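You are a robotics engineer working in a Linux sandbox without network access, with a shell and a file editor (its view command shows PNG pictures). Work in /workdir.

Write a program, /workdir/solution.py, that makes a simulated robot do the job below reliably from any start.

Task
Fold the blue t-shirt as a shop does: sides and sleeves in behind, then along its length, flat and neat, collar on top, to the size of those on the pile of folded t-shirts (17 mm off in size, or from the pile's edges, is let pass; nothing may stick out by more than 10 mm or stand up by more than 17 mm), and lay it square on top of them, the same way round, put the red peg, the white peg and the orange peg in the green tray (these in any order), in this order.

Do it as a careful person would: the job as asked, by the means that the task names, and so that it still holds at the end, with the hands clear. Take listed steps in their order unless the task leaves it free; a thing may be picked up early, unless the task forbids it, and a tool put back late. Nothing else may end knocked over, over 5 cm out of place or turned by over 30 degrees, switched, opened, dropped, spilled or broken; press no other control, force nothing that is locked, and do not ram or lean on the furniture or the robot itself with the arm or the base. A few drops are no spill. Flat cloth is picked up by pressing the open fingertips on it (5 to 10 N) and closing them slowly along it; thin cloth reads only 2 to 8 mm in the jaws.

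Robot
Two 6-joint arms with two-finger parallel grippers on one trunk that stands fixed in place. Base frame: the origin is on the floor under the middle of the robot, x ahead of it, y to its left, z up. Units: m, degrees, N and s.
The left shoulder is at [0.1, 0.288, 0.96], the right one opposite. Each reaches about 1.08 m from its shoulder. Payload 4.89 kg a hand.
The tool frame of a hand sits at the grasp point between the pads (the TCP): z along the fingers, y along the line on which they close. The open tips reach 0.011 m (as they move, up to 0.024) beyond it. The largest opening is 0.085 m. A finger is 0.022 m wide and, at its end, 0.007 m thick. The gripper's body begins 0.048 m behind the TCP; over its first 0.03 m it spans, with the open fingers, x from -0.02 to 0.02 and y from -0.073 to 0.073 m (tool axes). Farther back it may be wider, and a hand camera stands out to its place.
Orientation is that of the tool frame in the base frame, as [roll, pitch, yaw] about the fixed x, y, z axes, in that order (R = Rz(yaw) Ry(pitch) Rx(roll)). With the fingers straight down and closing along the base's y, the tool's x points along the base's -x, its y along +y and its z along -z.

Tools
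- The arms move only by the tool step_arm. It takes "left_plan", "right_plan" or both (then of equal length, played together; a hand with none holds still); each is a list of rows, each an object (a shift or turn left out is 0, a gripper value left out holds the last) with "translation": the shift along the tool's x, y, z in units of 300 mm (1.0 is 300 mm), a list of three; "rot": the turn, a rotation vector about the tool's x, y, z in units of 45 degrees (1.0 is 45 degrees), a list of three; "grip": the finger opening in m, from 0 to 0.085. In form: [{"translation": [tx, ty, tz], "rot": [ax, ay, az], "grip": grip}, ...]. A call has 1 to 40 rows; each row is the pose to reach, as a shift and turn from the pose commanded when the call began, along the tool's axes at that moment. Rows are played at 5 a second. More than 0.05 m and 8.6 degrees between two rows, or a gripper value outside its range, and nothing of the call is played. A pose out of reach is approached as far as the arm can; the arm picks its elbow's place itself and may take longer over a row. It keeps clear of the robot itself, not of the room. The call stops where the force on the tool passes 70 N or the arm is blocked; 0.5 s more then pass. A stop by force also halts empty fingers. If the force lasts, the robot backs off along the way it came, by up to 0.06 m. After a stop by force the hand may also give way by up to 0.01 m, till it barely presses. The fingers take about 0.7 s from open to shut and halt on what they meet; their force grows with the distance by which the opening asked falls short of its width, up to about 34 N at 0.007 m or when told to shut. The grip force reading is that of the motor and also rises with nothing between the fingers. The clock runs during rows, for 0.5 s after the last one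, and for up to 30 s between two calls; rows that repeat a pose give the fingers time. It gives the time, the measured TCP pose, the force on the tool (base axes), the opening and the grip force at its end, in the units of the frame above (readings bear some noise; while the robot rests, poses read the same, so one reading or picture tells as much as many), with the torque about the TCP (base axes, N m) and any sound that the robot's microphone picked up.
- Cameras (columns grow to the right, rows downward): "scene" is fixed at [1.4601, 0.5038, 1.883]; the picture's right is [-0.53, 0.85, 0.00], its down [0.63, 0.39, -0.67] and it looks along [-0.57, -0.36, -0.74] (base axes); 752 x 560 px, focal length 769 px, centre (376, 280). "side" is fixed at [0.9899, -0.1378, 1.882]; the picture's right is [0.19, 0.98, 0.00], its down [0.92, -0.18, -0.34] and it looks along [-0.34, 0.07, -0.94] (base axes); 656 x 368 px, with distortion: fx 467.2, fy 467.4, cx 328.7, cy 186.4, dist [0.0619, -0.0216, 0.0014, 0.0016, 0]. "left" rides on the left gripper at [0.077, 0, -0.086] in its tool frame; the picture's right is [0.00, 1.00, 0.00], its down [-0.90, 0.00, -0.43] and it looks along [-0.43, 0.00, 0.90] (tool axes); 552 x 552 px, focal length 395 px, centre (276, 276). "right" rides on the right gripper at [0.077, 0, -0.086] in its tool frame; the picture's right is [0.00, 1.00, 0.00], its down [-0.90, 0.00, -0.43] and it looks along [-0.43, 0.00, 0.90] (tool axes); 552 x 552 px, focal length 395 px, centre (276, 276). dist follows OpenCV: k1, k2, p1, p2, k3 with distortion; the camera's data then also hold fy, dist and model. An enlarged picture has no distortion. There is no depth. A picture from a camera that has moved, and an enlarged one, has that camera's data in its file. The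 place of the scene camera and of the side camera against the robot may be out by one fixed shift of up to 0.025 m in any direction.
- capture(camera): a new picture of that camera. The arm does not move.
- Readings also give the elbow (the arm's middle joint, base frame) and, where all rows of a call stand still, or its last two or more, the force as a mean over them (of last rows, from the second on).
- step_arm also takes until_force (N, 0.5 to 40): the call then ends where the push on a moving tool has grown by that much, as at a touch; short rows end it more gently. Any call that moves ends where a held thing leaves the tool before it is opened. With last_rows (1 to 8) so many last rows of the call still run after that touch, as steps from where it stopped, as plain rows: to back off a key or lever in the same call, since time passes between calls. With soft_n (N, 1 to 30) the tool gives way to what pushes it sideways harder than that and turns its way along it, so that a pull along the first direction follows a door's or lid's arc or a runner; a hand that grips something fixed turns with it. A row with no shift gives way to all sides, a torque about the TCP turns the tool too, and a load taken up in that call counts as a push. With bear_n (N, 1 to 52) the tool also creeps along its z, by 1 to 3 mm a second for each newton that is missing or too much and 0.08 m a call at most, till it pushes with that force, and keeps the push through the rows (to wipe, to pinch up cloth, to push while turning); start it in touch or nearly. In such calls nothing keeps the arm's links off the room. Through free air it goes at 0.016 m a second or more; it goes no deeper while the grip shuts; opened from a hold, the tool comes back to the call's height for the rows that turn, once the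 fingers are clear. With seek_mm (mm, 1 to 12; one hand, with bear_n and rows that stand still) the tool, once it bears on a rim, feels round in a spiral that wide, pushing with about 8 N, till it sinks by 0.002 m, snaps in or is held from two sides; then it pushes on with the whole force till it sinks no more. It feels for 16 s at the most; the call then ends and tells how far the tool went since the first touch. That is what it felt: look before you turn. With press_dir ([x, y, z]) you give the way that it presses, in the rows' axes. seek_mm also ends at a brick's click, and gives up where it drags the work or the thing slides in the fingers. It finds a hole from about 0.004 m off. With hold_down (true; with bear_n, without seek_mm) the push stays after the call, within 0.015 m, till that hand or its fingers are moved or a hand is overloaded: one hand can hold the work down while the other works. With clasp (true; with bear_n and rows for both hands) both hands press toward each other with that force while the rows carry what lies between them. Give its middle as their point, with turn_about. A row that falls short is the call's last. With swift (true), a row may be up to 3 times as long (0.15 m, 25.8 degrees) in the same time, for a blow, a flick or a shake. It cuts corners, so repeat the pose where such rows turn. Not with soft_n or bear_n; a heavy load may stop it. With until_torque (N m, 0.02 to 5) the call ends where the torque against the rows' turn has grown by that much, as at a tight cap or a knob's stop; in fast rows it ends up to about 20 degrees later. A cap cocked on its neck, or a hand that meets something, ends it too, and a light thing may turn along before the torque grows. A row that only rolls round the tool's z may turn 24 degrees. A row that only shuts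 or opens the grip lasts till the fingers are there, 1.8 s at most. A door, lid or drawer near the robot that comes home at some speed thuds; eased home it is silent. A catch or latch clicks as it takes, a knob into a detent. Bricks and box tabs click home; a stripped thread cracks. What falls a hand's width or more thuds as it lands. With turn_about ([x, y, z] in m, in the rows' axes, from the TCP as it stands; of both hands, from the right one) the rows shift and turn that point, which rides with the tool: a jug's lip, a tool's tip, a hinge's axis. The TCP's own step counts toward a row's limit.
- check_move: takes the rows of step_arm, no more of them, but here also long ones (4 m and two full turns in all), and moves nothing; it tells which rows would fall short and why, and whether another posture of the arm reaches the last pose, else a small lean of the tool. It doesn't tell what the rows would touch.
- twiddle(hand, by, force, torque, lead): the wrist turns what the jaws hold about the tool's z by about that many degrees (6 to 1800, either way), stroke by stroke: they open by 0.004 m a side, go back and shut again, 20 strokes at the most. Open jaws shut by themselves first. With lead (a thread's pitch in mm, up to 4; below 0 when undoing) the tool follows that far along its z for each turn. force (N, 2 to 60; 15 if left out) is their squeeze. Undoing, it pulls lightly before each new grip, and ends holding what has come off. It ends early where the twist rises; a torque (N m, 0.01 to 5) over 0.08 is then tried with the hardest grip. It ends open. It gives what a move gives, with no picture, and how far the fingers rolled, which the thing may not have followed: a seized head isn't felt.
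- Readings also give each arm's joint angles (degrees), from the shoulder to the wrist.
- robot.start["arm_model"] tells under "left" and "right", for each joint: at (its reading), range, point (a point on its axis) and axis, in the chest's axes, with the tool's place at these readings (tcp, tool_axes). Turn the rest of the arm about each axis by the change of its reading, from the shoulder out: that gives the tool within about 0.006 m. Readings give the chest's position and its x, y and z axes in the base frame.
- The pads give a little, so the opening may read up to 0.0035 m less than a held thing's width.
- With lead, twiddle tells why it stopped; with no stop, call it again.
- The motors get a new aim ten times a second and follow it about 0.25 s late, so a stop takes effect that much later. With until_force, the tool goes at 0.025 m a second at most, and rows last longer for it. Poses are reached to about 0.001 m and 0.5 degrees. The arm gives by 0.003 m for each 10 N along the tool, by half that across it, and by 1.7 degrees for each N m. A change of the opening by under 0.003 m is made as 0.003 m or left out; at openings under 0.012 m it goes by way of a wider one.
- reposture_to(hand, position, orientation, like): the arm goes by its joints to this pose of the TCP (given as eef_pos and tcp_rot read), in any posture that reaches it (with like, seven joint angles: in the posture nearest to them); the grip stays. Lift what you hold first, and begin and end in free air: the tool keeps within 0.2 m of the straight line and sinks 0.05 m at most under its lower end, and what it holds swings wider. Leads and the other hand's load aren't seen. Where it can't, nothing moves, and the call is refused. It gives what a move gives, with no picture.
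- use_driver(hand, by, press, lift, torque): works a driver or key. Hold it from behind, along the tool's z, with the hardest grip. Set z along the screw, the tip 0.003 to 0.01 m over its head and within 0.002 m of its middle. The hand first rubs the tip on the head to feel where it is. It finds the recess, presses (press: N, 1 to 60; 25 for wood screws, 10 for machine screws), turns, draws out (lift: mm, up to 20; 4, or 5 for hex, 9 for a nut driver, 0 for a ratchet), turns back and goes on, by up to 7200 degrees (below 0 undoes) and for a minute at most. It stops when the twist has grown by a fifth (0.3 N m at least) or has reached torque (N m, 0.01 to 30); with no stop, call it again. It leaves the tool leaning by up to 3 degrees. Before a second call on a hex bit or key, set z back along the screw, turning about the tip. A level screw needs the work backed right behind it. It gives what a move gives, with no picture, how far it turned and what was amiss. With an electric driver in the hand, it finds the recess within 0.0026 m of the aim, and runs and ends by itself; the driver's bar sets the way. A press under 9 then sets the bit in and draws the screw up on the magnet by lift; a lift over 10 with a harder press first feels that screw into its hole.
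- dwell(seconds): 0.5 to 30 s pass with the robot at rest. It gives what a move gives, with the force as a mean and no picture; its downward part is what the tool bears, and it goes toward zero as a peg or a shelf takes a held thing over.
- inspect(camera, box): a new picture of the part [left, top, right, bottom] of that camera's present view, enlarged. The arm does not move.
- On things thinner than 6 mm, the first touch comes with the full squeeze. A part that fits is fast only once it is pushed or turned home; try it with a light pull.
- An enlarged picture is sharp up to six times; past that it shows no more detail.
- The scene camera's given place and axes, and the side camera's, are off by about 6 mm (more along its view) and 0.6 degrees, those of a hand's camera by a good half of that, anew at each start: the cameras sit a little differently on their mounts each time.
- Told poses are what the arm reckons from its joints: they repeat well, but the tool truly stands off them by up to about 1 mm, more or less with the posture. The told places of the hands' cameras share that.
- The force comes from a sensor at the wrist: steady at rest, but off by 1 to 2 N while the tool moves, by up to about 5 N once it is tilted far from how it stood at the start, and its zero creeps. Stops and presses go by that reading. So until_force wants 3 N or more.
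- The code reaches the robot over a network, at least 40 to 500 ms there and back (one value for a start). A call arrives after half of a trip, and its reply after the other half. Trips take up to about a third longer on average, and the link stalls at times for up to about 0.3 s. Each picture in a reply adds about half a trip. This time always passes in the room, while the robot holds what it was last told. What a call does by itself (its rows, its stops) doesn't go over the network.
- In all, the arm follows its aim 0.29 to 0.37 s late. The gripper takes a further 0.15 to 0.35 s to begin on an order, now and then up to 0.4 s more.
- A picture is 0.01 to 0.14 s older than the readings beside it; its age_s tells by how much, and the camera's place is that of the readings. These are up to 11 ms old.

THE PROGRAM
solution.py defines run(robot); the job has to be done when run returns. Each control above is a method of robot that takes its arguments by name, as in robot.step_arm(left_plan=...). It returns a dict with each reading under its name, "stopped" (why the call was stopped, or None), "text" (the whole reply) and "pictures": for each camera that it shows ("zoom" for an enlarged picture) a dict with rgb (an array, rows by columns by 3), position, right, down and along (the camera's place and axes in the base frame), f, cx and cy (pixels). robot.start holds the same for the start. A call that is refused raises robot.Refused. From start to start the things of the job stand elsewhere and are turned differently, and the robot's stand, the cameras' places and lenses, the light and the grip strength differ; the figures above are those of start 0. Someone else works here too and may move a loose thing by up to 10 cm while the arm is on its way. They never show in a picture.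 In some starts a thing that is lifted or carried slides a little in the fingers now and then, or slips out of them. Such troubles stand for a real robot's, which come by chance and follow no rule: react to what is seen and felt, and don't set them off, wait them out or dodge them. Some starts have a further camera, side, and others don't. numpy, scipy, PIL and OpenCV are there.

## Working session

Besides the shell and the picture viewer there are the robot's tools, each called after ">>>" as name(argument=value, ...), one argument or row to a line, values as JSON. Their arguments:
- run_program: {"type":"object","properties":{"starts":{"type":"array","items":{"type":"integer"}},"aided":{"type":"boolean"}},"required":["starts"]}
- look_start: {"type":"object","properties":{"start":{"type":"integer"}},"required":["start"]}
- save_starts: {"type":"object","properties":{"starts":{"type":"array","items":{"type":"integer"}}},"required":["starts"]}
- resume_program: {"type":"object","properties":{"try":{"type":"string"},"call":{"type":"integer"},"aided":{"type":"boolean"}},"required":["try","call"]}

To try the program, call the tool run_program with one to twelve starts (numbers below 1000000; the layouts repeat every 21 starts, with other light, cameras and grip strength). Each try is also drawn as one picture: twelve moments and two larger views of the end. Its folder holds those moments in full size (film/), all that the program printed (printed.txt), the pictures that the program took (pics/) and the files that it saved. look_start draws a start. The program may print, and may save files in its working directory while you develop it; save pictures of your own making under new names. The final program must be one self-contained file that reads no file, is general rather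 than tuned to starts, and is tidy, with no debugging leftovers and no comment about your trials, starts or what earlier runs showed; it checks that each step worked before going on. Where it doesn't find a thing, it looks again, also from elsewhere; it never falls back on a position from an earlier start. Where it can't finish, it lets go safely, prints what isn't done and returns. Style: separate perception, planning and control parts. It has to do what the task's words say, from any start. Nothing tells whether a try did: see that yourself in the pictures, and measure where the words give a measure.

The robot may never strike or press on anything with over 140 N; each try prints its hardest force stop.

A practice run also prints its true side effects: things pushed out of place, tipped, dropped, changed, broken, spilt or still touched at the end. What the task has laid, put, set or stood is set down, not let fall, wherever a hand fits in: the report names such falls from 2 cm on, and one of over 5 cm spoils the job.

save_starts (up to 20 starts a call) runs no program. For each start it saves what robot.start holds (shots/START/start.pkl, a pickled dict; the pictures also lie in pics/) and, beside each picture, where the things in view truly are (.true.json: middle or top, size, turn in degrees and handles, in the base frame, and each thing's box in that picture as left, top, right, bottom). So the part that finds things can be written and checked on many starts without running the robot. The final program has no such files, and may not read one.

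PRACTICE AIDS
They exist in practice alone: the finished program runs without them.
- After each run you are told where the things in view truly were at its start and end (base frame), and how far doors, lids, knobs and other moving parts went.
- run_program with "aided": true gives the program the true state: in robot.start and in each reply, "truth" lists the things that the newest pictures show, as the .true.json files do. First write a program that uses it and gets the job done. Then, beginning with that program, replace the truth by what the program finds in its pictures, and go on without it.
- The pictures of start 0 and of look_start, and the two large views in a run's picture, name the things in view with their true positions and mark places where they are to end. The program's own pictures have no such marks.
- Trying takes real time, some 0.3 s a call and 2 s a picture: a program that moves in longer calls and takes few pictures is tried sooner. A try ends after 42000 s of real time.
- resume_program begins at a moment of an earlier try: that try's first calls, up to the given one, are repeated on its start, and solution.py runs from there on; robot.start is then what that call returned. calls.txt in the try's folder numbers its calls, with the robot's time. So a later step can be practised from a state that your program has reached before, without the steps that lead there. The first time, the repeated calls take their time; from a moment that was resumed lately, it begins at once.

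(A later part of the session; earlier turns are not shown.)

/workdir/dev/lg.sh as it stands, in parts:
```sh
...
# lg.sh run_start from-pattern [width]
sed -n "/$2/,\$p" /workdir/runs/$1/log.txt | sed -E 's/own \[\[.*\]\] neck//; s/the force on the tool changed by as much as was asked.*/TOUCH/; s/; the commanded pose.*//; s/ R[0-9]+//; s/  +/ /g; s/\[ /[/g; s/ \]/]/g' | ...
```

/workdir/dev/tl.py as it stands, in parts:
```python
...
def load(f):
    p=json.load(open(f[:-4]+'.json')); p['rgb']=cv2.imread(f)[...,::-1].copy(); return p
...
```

View /workdir/tmp/a.png

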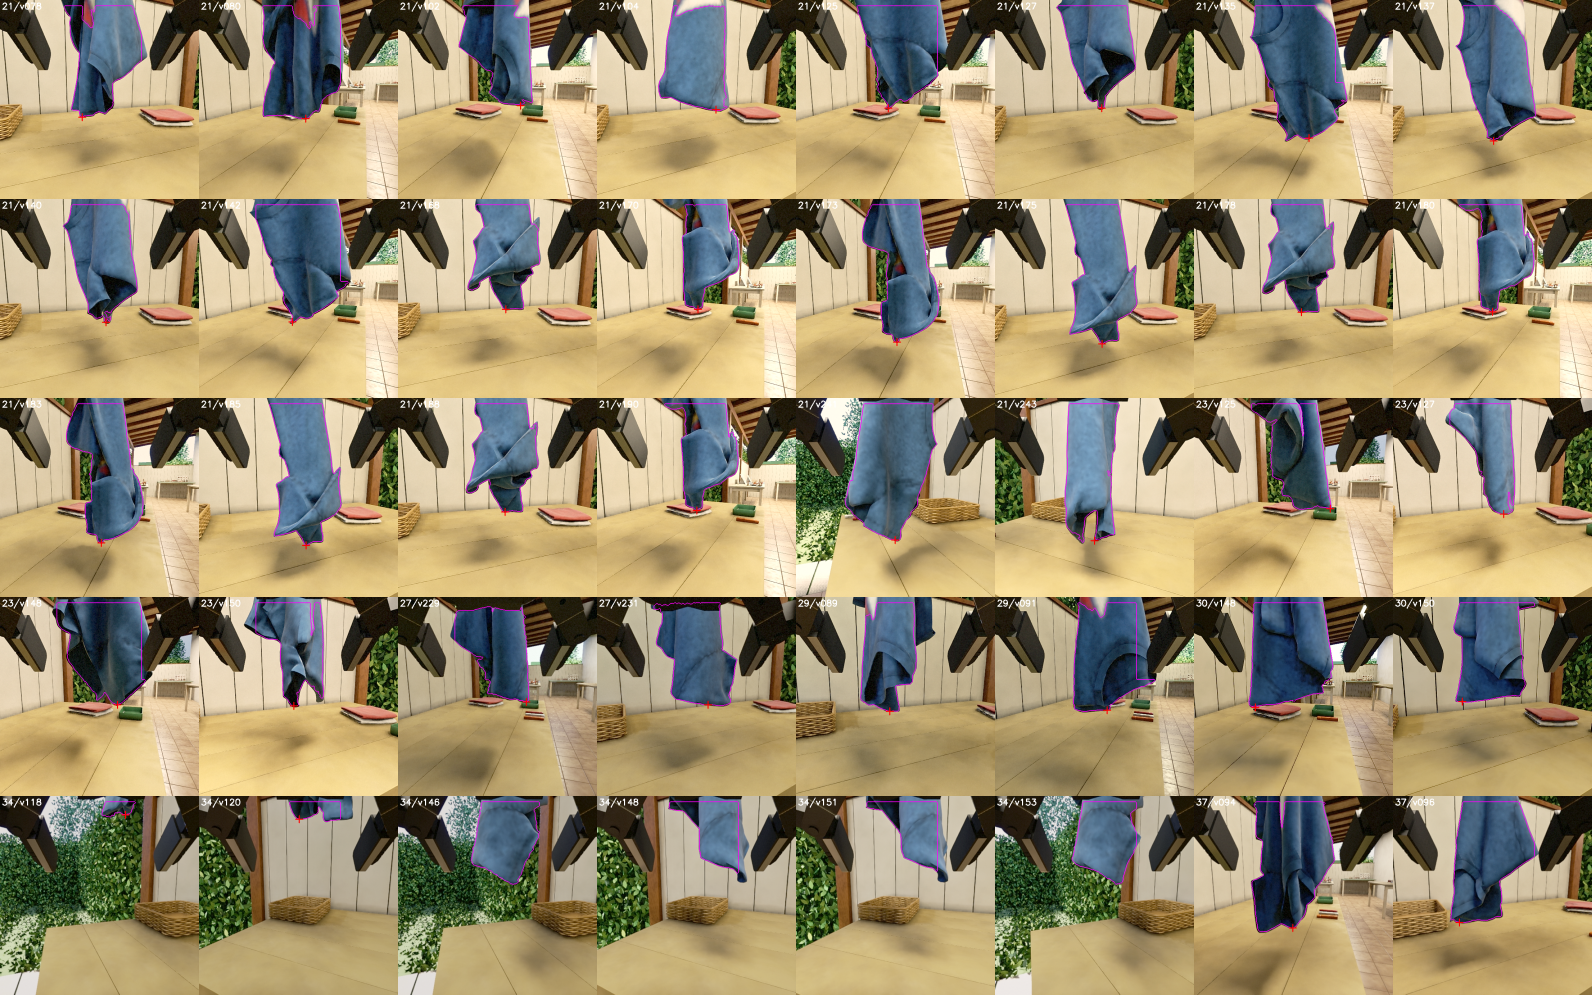

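```bash
cd /workdir && R=runs/019_start; for s in 25 39 28 31; do echo == $s; grep -B9 -A4 "PIC scene turnhang" ${R}$s/log.txt | sed -E 's/ R[0-9]+//; s/  +/ /g; s/stopped in row.*/STOP/' | cut -c1-200; done; python dev/crop.py 5 320 0.17 ${R}{25,39,28,29,31}/v*_turnhang.png ${R}{25,39,28,29,31}/v*_hemover.png
```

```text
== 25
#170 t356+2.8 3r | l [0.762 0.287 0.991] [ 0 -12 0] F[ 0. -0.6 0.3] w0.0852 
#171 PIC left packet own [[0.661, 0.202, 0.747], [0.738, 0.203, 0.748], [0.661, 0.261, 0.746], [0.738, 0.264, 0.753]] neck [0.685, 0.18, 0.742] top 0.773
 fit [0.694 0.173] 83.2 1 0.93
 folded 0.223 [0.196 0.195 0.191 0.189 0.189] [0.102 0.1 0.097 0.095 0.095]
#172 t361+4.2 10r | l [0.765 0.193 0.806] [-7 0 0] F[-0.1 -0.2 0.2] w0.05 | r [0.622 0.211 0.811] [-7 24 -3] F[0.9 0.1 0.5] w0.0504 
#173 t364+3.9 3r | l [0.766 0.193 0.75 ] [-7 0 0] F[-0.4 -0.6 2.5] w0.0504 | r [0.621 0.211 0.755] [-7 24 -3] F[0.6 0.6 1.7] w0.0504 
#174 t366+1.1 1r | l [0.766 0.193 0.748] [-7 0 1] F[-1.7 1.2 8.3] w0.0512 | r [0.622 0.21 0.752] [-7 24 -2] F[0.2 0.3 6.1] w0.0508 
#175 t368+2.4 1r | l [0.768 0.193 0.752] [-7 0 0] F[ 0. 0.6 15.5] w0.0064 | r [0.623 0.212 0.754] [-7 24 -2] F[0.4 2.3 9.2] w0.0024 
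#176 t374+6.4 27r | l [ 0.786 -0.088 0.985] [-2 3 -2] F[-0.6 0. -0.1] w0.0052 | r [ 0.641 -0.083 0.987] [-2 27 -3] F[0.8 0.2 0.2] w0.0024 
#177 PIC scene turnhang own [[0.674, -0.099, 0.953], [0.759, -0.089, 0.98], [0.734, -0.137, 0.887], [0.737, -0.071, 0.905]] neck [0.769, -0.112, 0.937] top 1.006
#178 t379+4.4 16r | l [0.792 0.088 0.803] [ -2 -1 -37] F[ 0.5 -1.7 0.4] w0.0048 | r [0.648 0.093 0.804] [ -2 23 -41] F[-0.8 -1.3 0.5] w0.0024 
#179 PIC scene laid own [[0.671, 0.064, 0.794], [0.765, 0.084, 0.8], [0.718, -0.009, 0.827], [0.712, -0.01, 0.801]] neck [0.779, 0.039, 0.818] top 0.873
#180 t381+1.8 3r | l [0.793 0.088 0.806] [ -2 -1 -37] F[ 0.8 -0.9 -0.3] w0.0296 | r [0.648 0.093 0.807] [ -2 23 -41] F[-0.6 -2.2 0.5] w0.0304 
#181 t383+2.8 10r | l [0.795 0.168 0.833] [ -2 0 -11] F[-0.2 -0.5 0. ] w0.0296 | r [0.649 0.174 0.838] [ -2 24 -13] F[ 0.3 -0.6 0.8] w0.0304 
== 39
#154 t308+2.9 7r | l [0.767 0.096 0.991] [ 0 -12 0] F[ 0.9 -0.2 0.8] w0.0853 
#155 PIC left packet own [[0.683, 0.009, 0.746], [0.753, 0.004, 0.762], [0.681, 0.068, 0.747], [0.735, 0.081, 0.76]] neck [0.696, -0.013, 0.742] top 0.778
 fit [ 0.707 -0.022] 83.9 1 0.98
 folded 0.221 [0.187 0.189 0.189 0.187 0.189] [0.094 0.095 0.093 0.092 0.096]
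#156 t311+3.5 8r | l [0.641 0.022 0.81 ] [-6 24 -2] F[ 0. 1.3 -1.1] w0.0452 | r [0.78 0.007 0.808] [-6 0 0] F[ 0.3 -0.1 0.2] w0.0452 
#157 t315+3.9 3r | l [0.641 0.023 0.755] [-6 24 -2] F[-0.1 1. 1.2] w0.0452 | r [0.78 0.007 0.752] [-6 0 0] F[0. 0.4 2.3] w0.0452 
#158 t316+0.9 1r | l [0.642 0.022 0.753] [-6 24 -2] F[-1.2 1.9 6.8] w0.0455 | r [0.78 0.007 0.75 ] [-6 0 1] F[0. 0.6 6.6] w0.0452 
#159 t319+3.0 1r | l [0.642 0.022 0.755] [-6 24 -2] F[0.6 0.9 9.1] w0.0044 | r [0.781 0.007 0.752] [-6 0 0] F[ 0.9 -0.1 10.5] w0.0057 
#160 t325+6.1 27r | l [ 0.641 -0.274 0.978] [-3 24 -2] F[ 0.2 1.6 -0.8] w0.0039 | r [ 0.781 -0.28 0.977] [-3 0 0] F[ 0.1 0.5 -0.5] w0.0052 
#161 PIC scene turnhang own [[0.674, -0.302, 0.972], [0.752, -0.284, 0.986], [0.735, -0.31, 0.858], [0.691, -0.118, 0.79]] neck [0.772, -0.304, 0.886] top 0.998
#162 t329+4.1 16r | l [ 0.65 -0.106 0.803] [ -3 22 -40] F[1. 1.4 0.2] w0.0044 | r [ 0.788 -0.113 0.801] [ -3 -2 -38] F[-0.7 -1.8 -3.8] w0.0047 
#163 PIC scene laid own [[0.684, -0.116, 0.815], [0.759, -0.107, 0.811], [0.773, -0.213, 0.858], [0.693, -0.114, 0.786]] neck [0.799, -0.185, 0.851] top 0.861
#164 t331+1.5 3r | l [ 0.65 -0.106 0.805] [ -3 22 -40] F[ 0.7 2. -0.3] w0.0304 | r [ 0.788 -0.114 0.804] [ -3 -2 -38] F[-1.2 -1.4 -3.8] w0.0299 
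#165 t334+3.6 10r | l [ 0.652 -0.026 0.837] [ -3 24 -13] F[ 0.5 0.6 -0.9] w0.0304 | r [ 0.791 -0.033 0.831] [ -3 -1 -12] F[ 0.3 0. -0.6] w0.0299 
== 28
#169 PIC left packet own [[0.734, -0.042, 0.745], [0.814, -0.031, 0.751], [0.737, 0.045, 0.757], [0.801, 0.034, 0.745]] neck [0.768, -0.043, 0.742] top 0.782
 fit [ 0.775 -0.054] 94.1 1 0.79
 folded 0.221 [0.196 0.2 0.198 0.195 0.197] [0.1 0.102 0.098 0.095 0.094]
#170 t321+3.0 9r | l [ 0.695 -0.023 0.811] [ 4 24 2] F[ 0.4 -1.9 -1. ] w0.0448 | r [ 0.844 -0.013 0.807] [4 0 0] F[ 0.1 -0.5 0.1] w0.0452 
#171 t324+3.0 3r | l [ 0.696 -0.023 0.755] [ 4 24 2] F[-0.4 -2. 1. ] w0.0448 | r [ 0.844 -0.013 0.751] [4 0 0] F[-0.1 0.3 2. ] w0.0456 
#172 t325+0.9 1r | l [ 0.695 -0.023 0.752] [ 4 24 2] F[ 0.1 -1.8 2.8] w0.0452 | r [ 0.844 -0.013 0.749] [4 0 0] F[-0.3 0. 6.2] w0.046 
#173 t326+1.0 1r | l [ 0.695 -0.023 0.751] [ 4 24 2] F[-0.2 -1.9 4.7] w0.0452 
#174 t330+3.7 1r | l [ 0.695 -0.024 0.752] [ 5 24 2] F[ 0.3 -1.8 5.1] w0.0048 | r [ 0.844 -0.012 0.751] [4 0 0] F[ 0.6 0.8 10.4] w0.0068 
#175 t336+6.2 27r | l [ 0.689 -0.309 0.979] [-2 26 -2] F[ 0.5 -2.2 -0.7] w0.0044 | r [ 0.836 -0.315 0.98 ] [-2 0 0] F[-0.2 0.3 -0.6] w0.006 
#176 PIC scene turnhang own [[0.719, -0.333, 0.982], [0.811, -0.329, 0.987], [0.734, -0.306, 0.909], [0.802, -0.315, 0.91]] neck [0.759, -0.334, 0.974] top 1.001
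#177 t340+4.2 16r | l [ 0.696 -0.142 0.804] [ -2 22 -36] F[ 2.4 -0.4 0.5] w0.0044 | r [ 0.843 -0.149 0.805] [ -3 -1 -38] F[0.2 0. 1.9] w0.006 
#178 PIC scene laid own [[0.725, -0.159, 0.821], [0.82, -0.152, 0.821], [0.739, -0.213, 0.787], [0.798, -0.239, 0.804]] neck [0.765, -0.156, 0.815] top 0.829
#179 t342+1.5 3r | l [ 0.695 -0.142 0.807] [ -2 23 -36] F[ 1.3 -0.3 1. ] w0.0304 | r [ 0.843 -0.149 0.807] [ -3 -1 -38] F[0.1 0.8 0.1] w0.03 
#180 t344+2.8 10r | l [ 0.698 -0.061 0.837] [ -2 24 -11] F[ 0.7 -2. 0. ] w0.0304 | r [ 0.847 -0.068 0.833] [ -3 -1 -12] F[0.1 0.2 0.1] w0.03 
== 31
#155 PIC left packet own [[0.707, 0.003, 0.747], [0.752, -0.001, 0.758], [0.66, 0.087, 0.745], [0.732, 0.078, 0.755]] neck [0.701, -0.004, 0.742] top 0.781
 fit [ 0.698 -0.007] 84.4 1 0.83
 folded 0.213 [0.195 0.194 0.192 0.189 0.187] [0.099 0.097 0.094 0.092 0.096]
#156 t294+3.7 8r | l [0.628 0.034 0.808] [-6 23 -2] F[0.9 0. 2.1] w0.0603 | r [0.773 0.019 0.803] [-6 0 0] F[-0.4 0.2 -0.1] w0.0603 
#157 t298+4.0 3r | l [0.628 0.033 0.751] [-6 23 -2] F[ 1.1 -0.2 3. ] w0.0603 | r [0.773 0.019 0.748] [-6 0 0] F[0. 0.2 2.6] w0.0603 
#158 t299+1.0 1r | l [0.628 0.034 0.747] [-6 23 -2] F[ 0.8 -0.1 5.9] w0.0603 | r [0.773 0.02 0.746] [-6 0 0] F[-0.2 1.4 7.2] w0.0612 
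#159 t300+1.0 1r | l [0.628 0.034 0.747] [-5 24 -2] F[ 0.6 -0.1 6.8] w0.0609 
#160 t304+4.1 1r | l [0.629 0.033 0.752] [-6 24 -2] F[ 2.9 0.7 15.7] w0.0072 | r [0.774 0.02 0.751] [-6 0 0] F[-0.9 1.2 16. ] w0.0072 
#161 t311+6.2 27r | l [ 0.635 -0.273 0.965] [-3 24 -3] F[2.1 0.1 2. ] w0.0063 | r [ 0.78 -0.28 0.966] [-3 0 0] F[-0.7 0.2 -0.4] w0.0063 
#162 PIC scene turnhang own [[0.716, -0.298, 0.972], [0.761, -0.292, 0.99], [0.662, -0.285, 0.911], [0.736, -0.267, 0.92]] neck [0.711, -0.3, 0.969] top 0.997
#163 t315+4.0 15r | l [ 0.643 -0.119 0.803] [ -3 22 -40] F[1.8 2.3 8. ] w0.006 | r [ 0.788 -0.127 0.804] [ -3 -2 -38] F[-1.4 0. -1.1] w0.0063 
#164 PIC scene laid own [[0.724, -0.13, 0.824], [0.768, -0.119, 0.831], [0.668, -0.171, 0.803], [0.743, -0.167, 0.787]] neck [0.718, -0.134, 0.823] top 0.839
#165 t316+1.5 3r | l [ 0.643 -0.119 0.806] [ -3 22 -40] F[1.3 2.5 6.9] w0.03 | r [ 0.788 -0.127 0.807] [ -3 -2 -38] F[-0.5 0.4 -0.9] w0.0303 
#166 t319+2.9 10r | l [ 0.645 -0.039 0.837] [ -3 23 -13] F[1.6 0.4 3.4] w0.03 | r [ 0.792 -0.046 0.833] [ -3 -1 -12] F[-0.5 0.2 -0.4] w0.0303 
```

View /workdir/tmp/b.png

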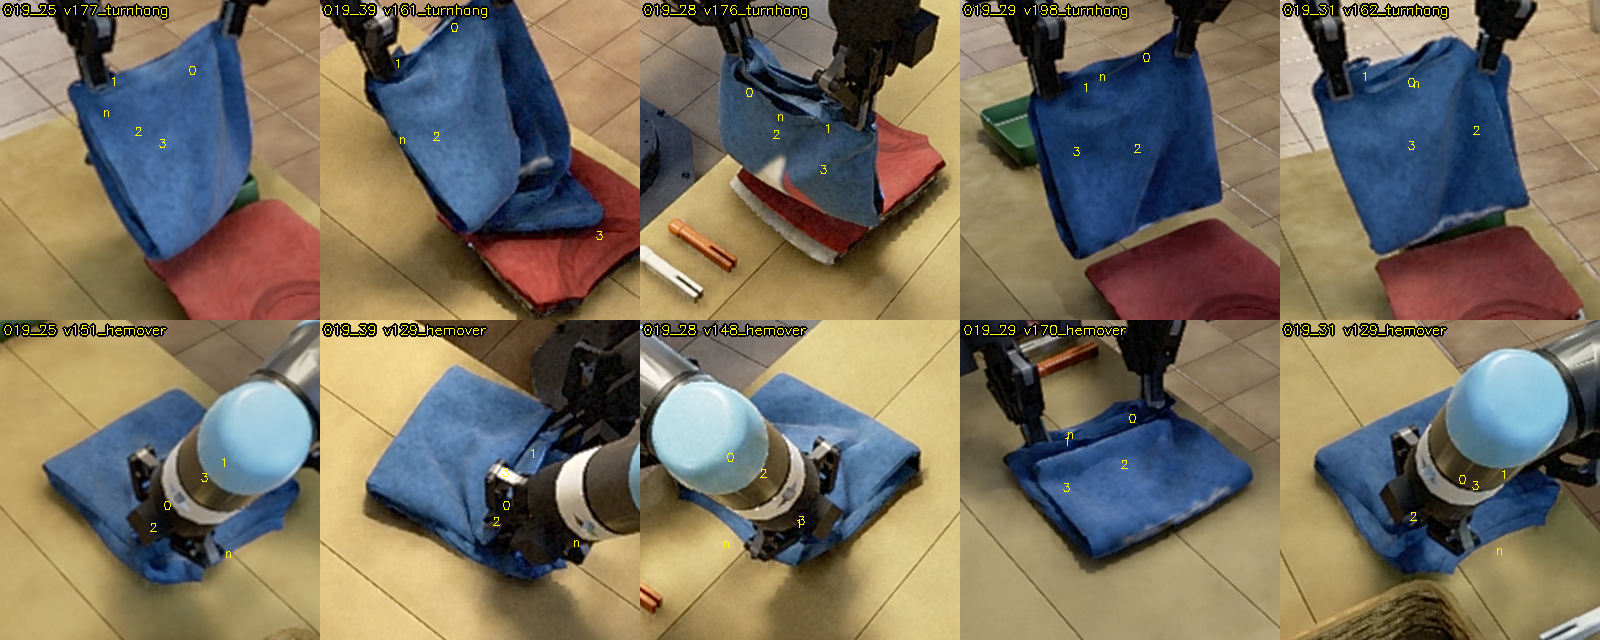

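```bash
cd /workdir && sed -n 160,166p runs/019_start29/calls.txt | cut -c1-200; grep -E "found|table z" runs/019_start29/log.txt | head -20; grep -E "^#16[2-5]" runs/019_start29/log.txt | cut -c1-200; python - <<'E'
import json
for f in ('v164_strip','v180_packet'):
    p=json.load(open(f'/workdir/runs/019_start29/{f}.json')); print(p['gains'])
    for t in p['all']: print(t['name'],t.get('centre'),t.get('top'),t.get('yaw'))
p=json.load(open('/workdir/runs/019_start29/v198_turnhang.json')); print({k:v for k,v in p.items() if k not in('all','truth')})
E
ls runs/019_start29/pics | head
```

```text
160 332.1 s step_arm
161 333.5 s step_arm
162 336.9 s step_arm
163 339.4 s step_arm
164 339.6 s capture
165 342.0 s step_arm
166 345.1 s step_arm
   found basket [0.907 0.124] -4
   found pile [ 0.919 -0.685] 151.0
table z 0.7402081218468441 right
   found orange peg [ 0.75 -0.12] 63.9
   found orange peg [ 0.653 -0.39 ] 0.0
   found white peg [0.67  0.101] -13.5
   found white peg [ 0.652 -0.44 ] 0.0
   found red peg [0.653 0.222] -29.3
   found red peg [ 0.655 -0.492] 0.0
   found basket [0.908 0.125] -4
   found basket [1.121 0.239] 0
   found pile [ 0.919 -0.686] 151.0
   found pile [ 0.718 -0.195] 266.9
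   found pile [ 0.717 -0.19 ] 266.2
   found pile [ 0.91  -0.627] 187.2
   found pile [ 0.909 -0.693] 167.5
   found basket [1.119 0.24 ] 0
   found basket [0.909 0.126] -2
   found tray [ 0.683 -0.689] -90.0
   found red peg [ 0.654 -0.492] 0.0
#162 t337+3.4 9r R2502 | l [0.704 0.114 0.785] [88 12 -1] F[-0.5  0.5  0.4] w0.0249 | r [ 0.645 -0.183  0.787] [-92  12  -1] F[ 0.3  1.1 -0.9] w0.0253  
#163 t339+2.5 7r R2504 | r [ 0.755 -0.091  1.07 ] [  0 -10   1] F[-1.3 -0.4 -0.5] w0.0851  
#164 PIC right strip own [[0.681, 0.134, 0.756], [0.742, 0.117, 0.747], [0.686, -0.192, 0.753], [0.748, -0.206, 0.746]] neck [0.695, -0.287, 0.742] top 0.774
#165 t342+2.6 6r R2507 | l [0.65  0.123 0.805] [-3 24 -1] F[-0.6  1.3  0.1] w0.0401 | r [0.788 0.115 0.804] [-3  0  0] F[-0.6  0.6 -0.5] w0.0409  
[1.0539914873406795, 1.0, 0.889629209185773]
blue t-shirt [0.71, -0.091, 0.747] None None
red peg [0.652, -0.492, 0.748] None 0.0
peg dish None [0.68, -0.69, 0.744] -90.0
white peg [0.649, -0.442, 0.748] None -1.0
orange peg [0.651, -0.391, 0.748] None -180.0
[1.0582560648269412, 1.0, 0.8302178861130577]
blue t-shirt [0.709, 0.067, 0.751] None None
red peg [0.652, -0.492, 0.748] None 0.0
peg dish None [0.68, -0.69, 0.744] -90.0
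white peg [0.649, -0.442, 0.748] None -1.0
orange peg [0.651, -0.391, 0.748] None -180.0
green tray [0.68, -0.69, 0.757] None -90.0
{'position': [1.0819, 0.5234, 1.4009], 'right': [-0.7506, 0.6607, 0.0], 'down': [0.385, 0.4374, -0.8127], 'along': [-0.537, -0.61, -0.5827], 'f': 614.9, 'cx': 376.0, 'cy': 280.0, 'age_s': 0.092, 'gains': 1.0}
000_left.json
000_left.png
000_right.json
000_right.png
000_scene.json
000_scene.png
000_side.json
000_side.png
002_left.json
002_left.png
```

```bash
cd /workdir; ls; wc -l src/*; cat build.sh
```

```text
__pycache__
build.sh
dev
pics
runs
shots
solution.py
src
start0
tmp
  146 src/a_geo.py
  419 src/b_see.py
  228 src/c_plan.py
  119 src/d_arm.py
  269 src/e_table.py
  423 src/f_shirt.py
   22 src/g_run.py
 1626 total
#!/bin/bash
# build.sh [dev/xN.py ...]
cd /workdir; cat src/*.py dev/z_dev.py "$@" > solution.py; python -m py_compile solution.py
```

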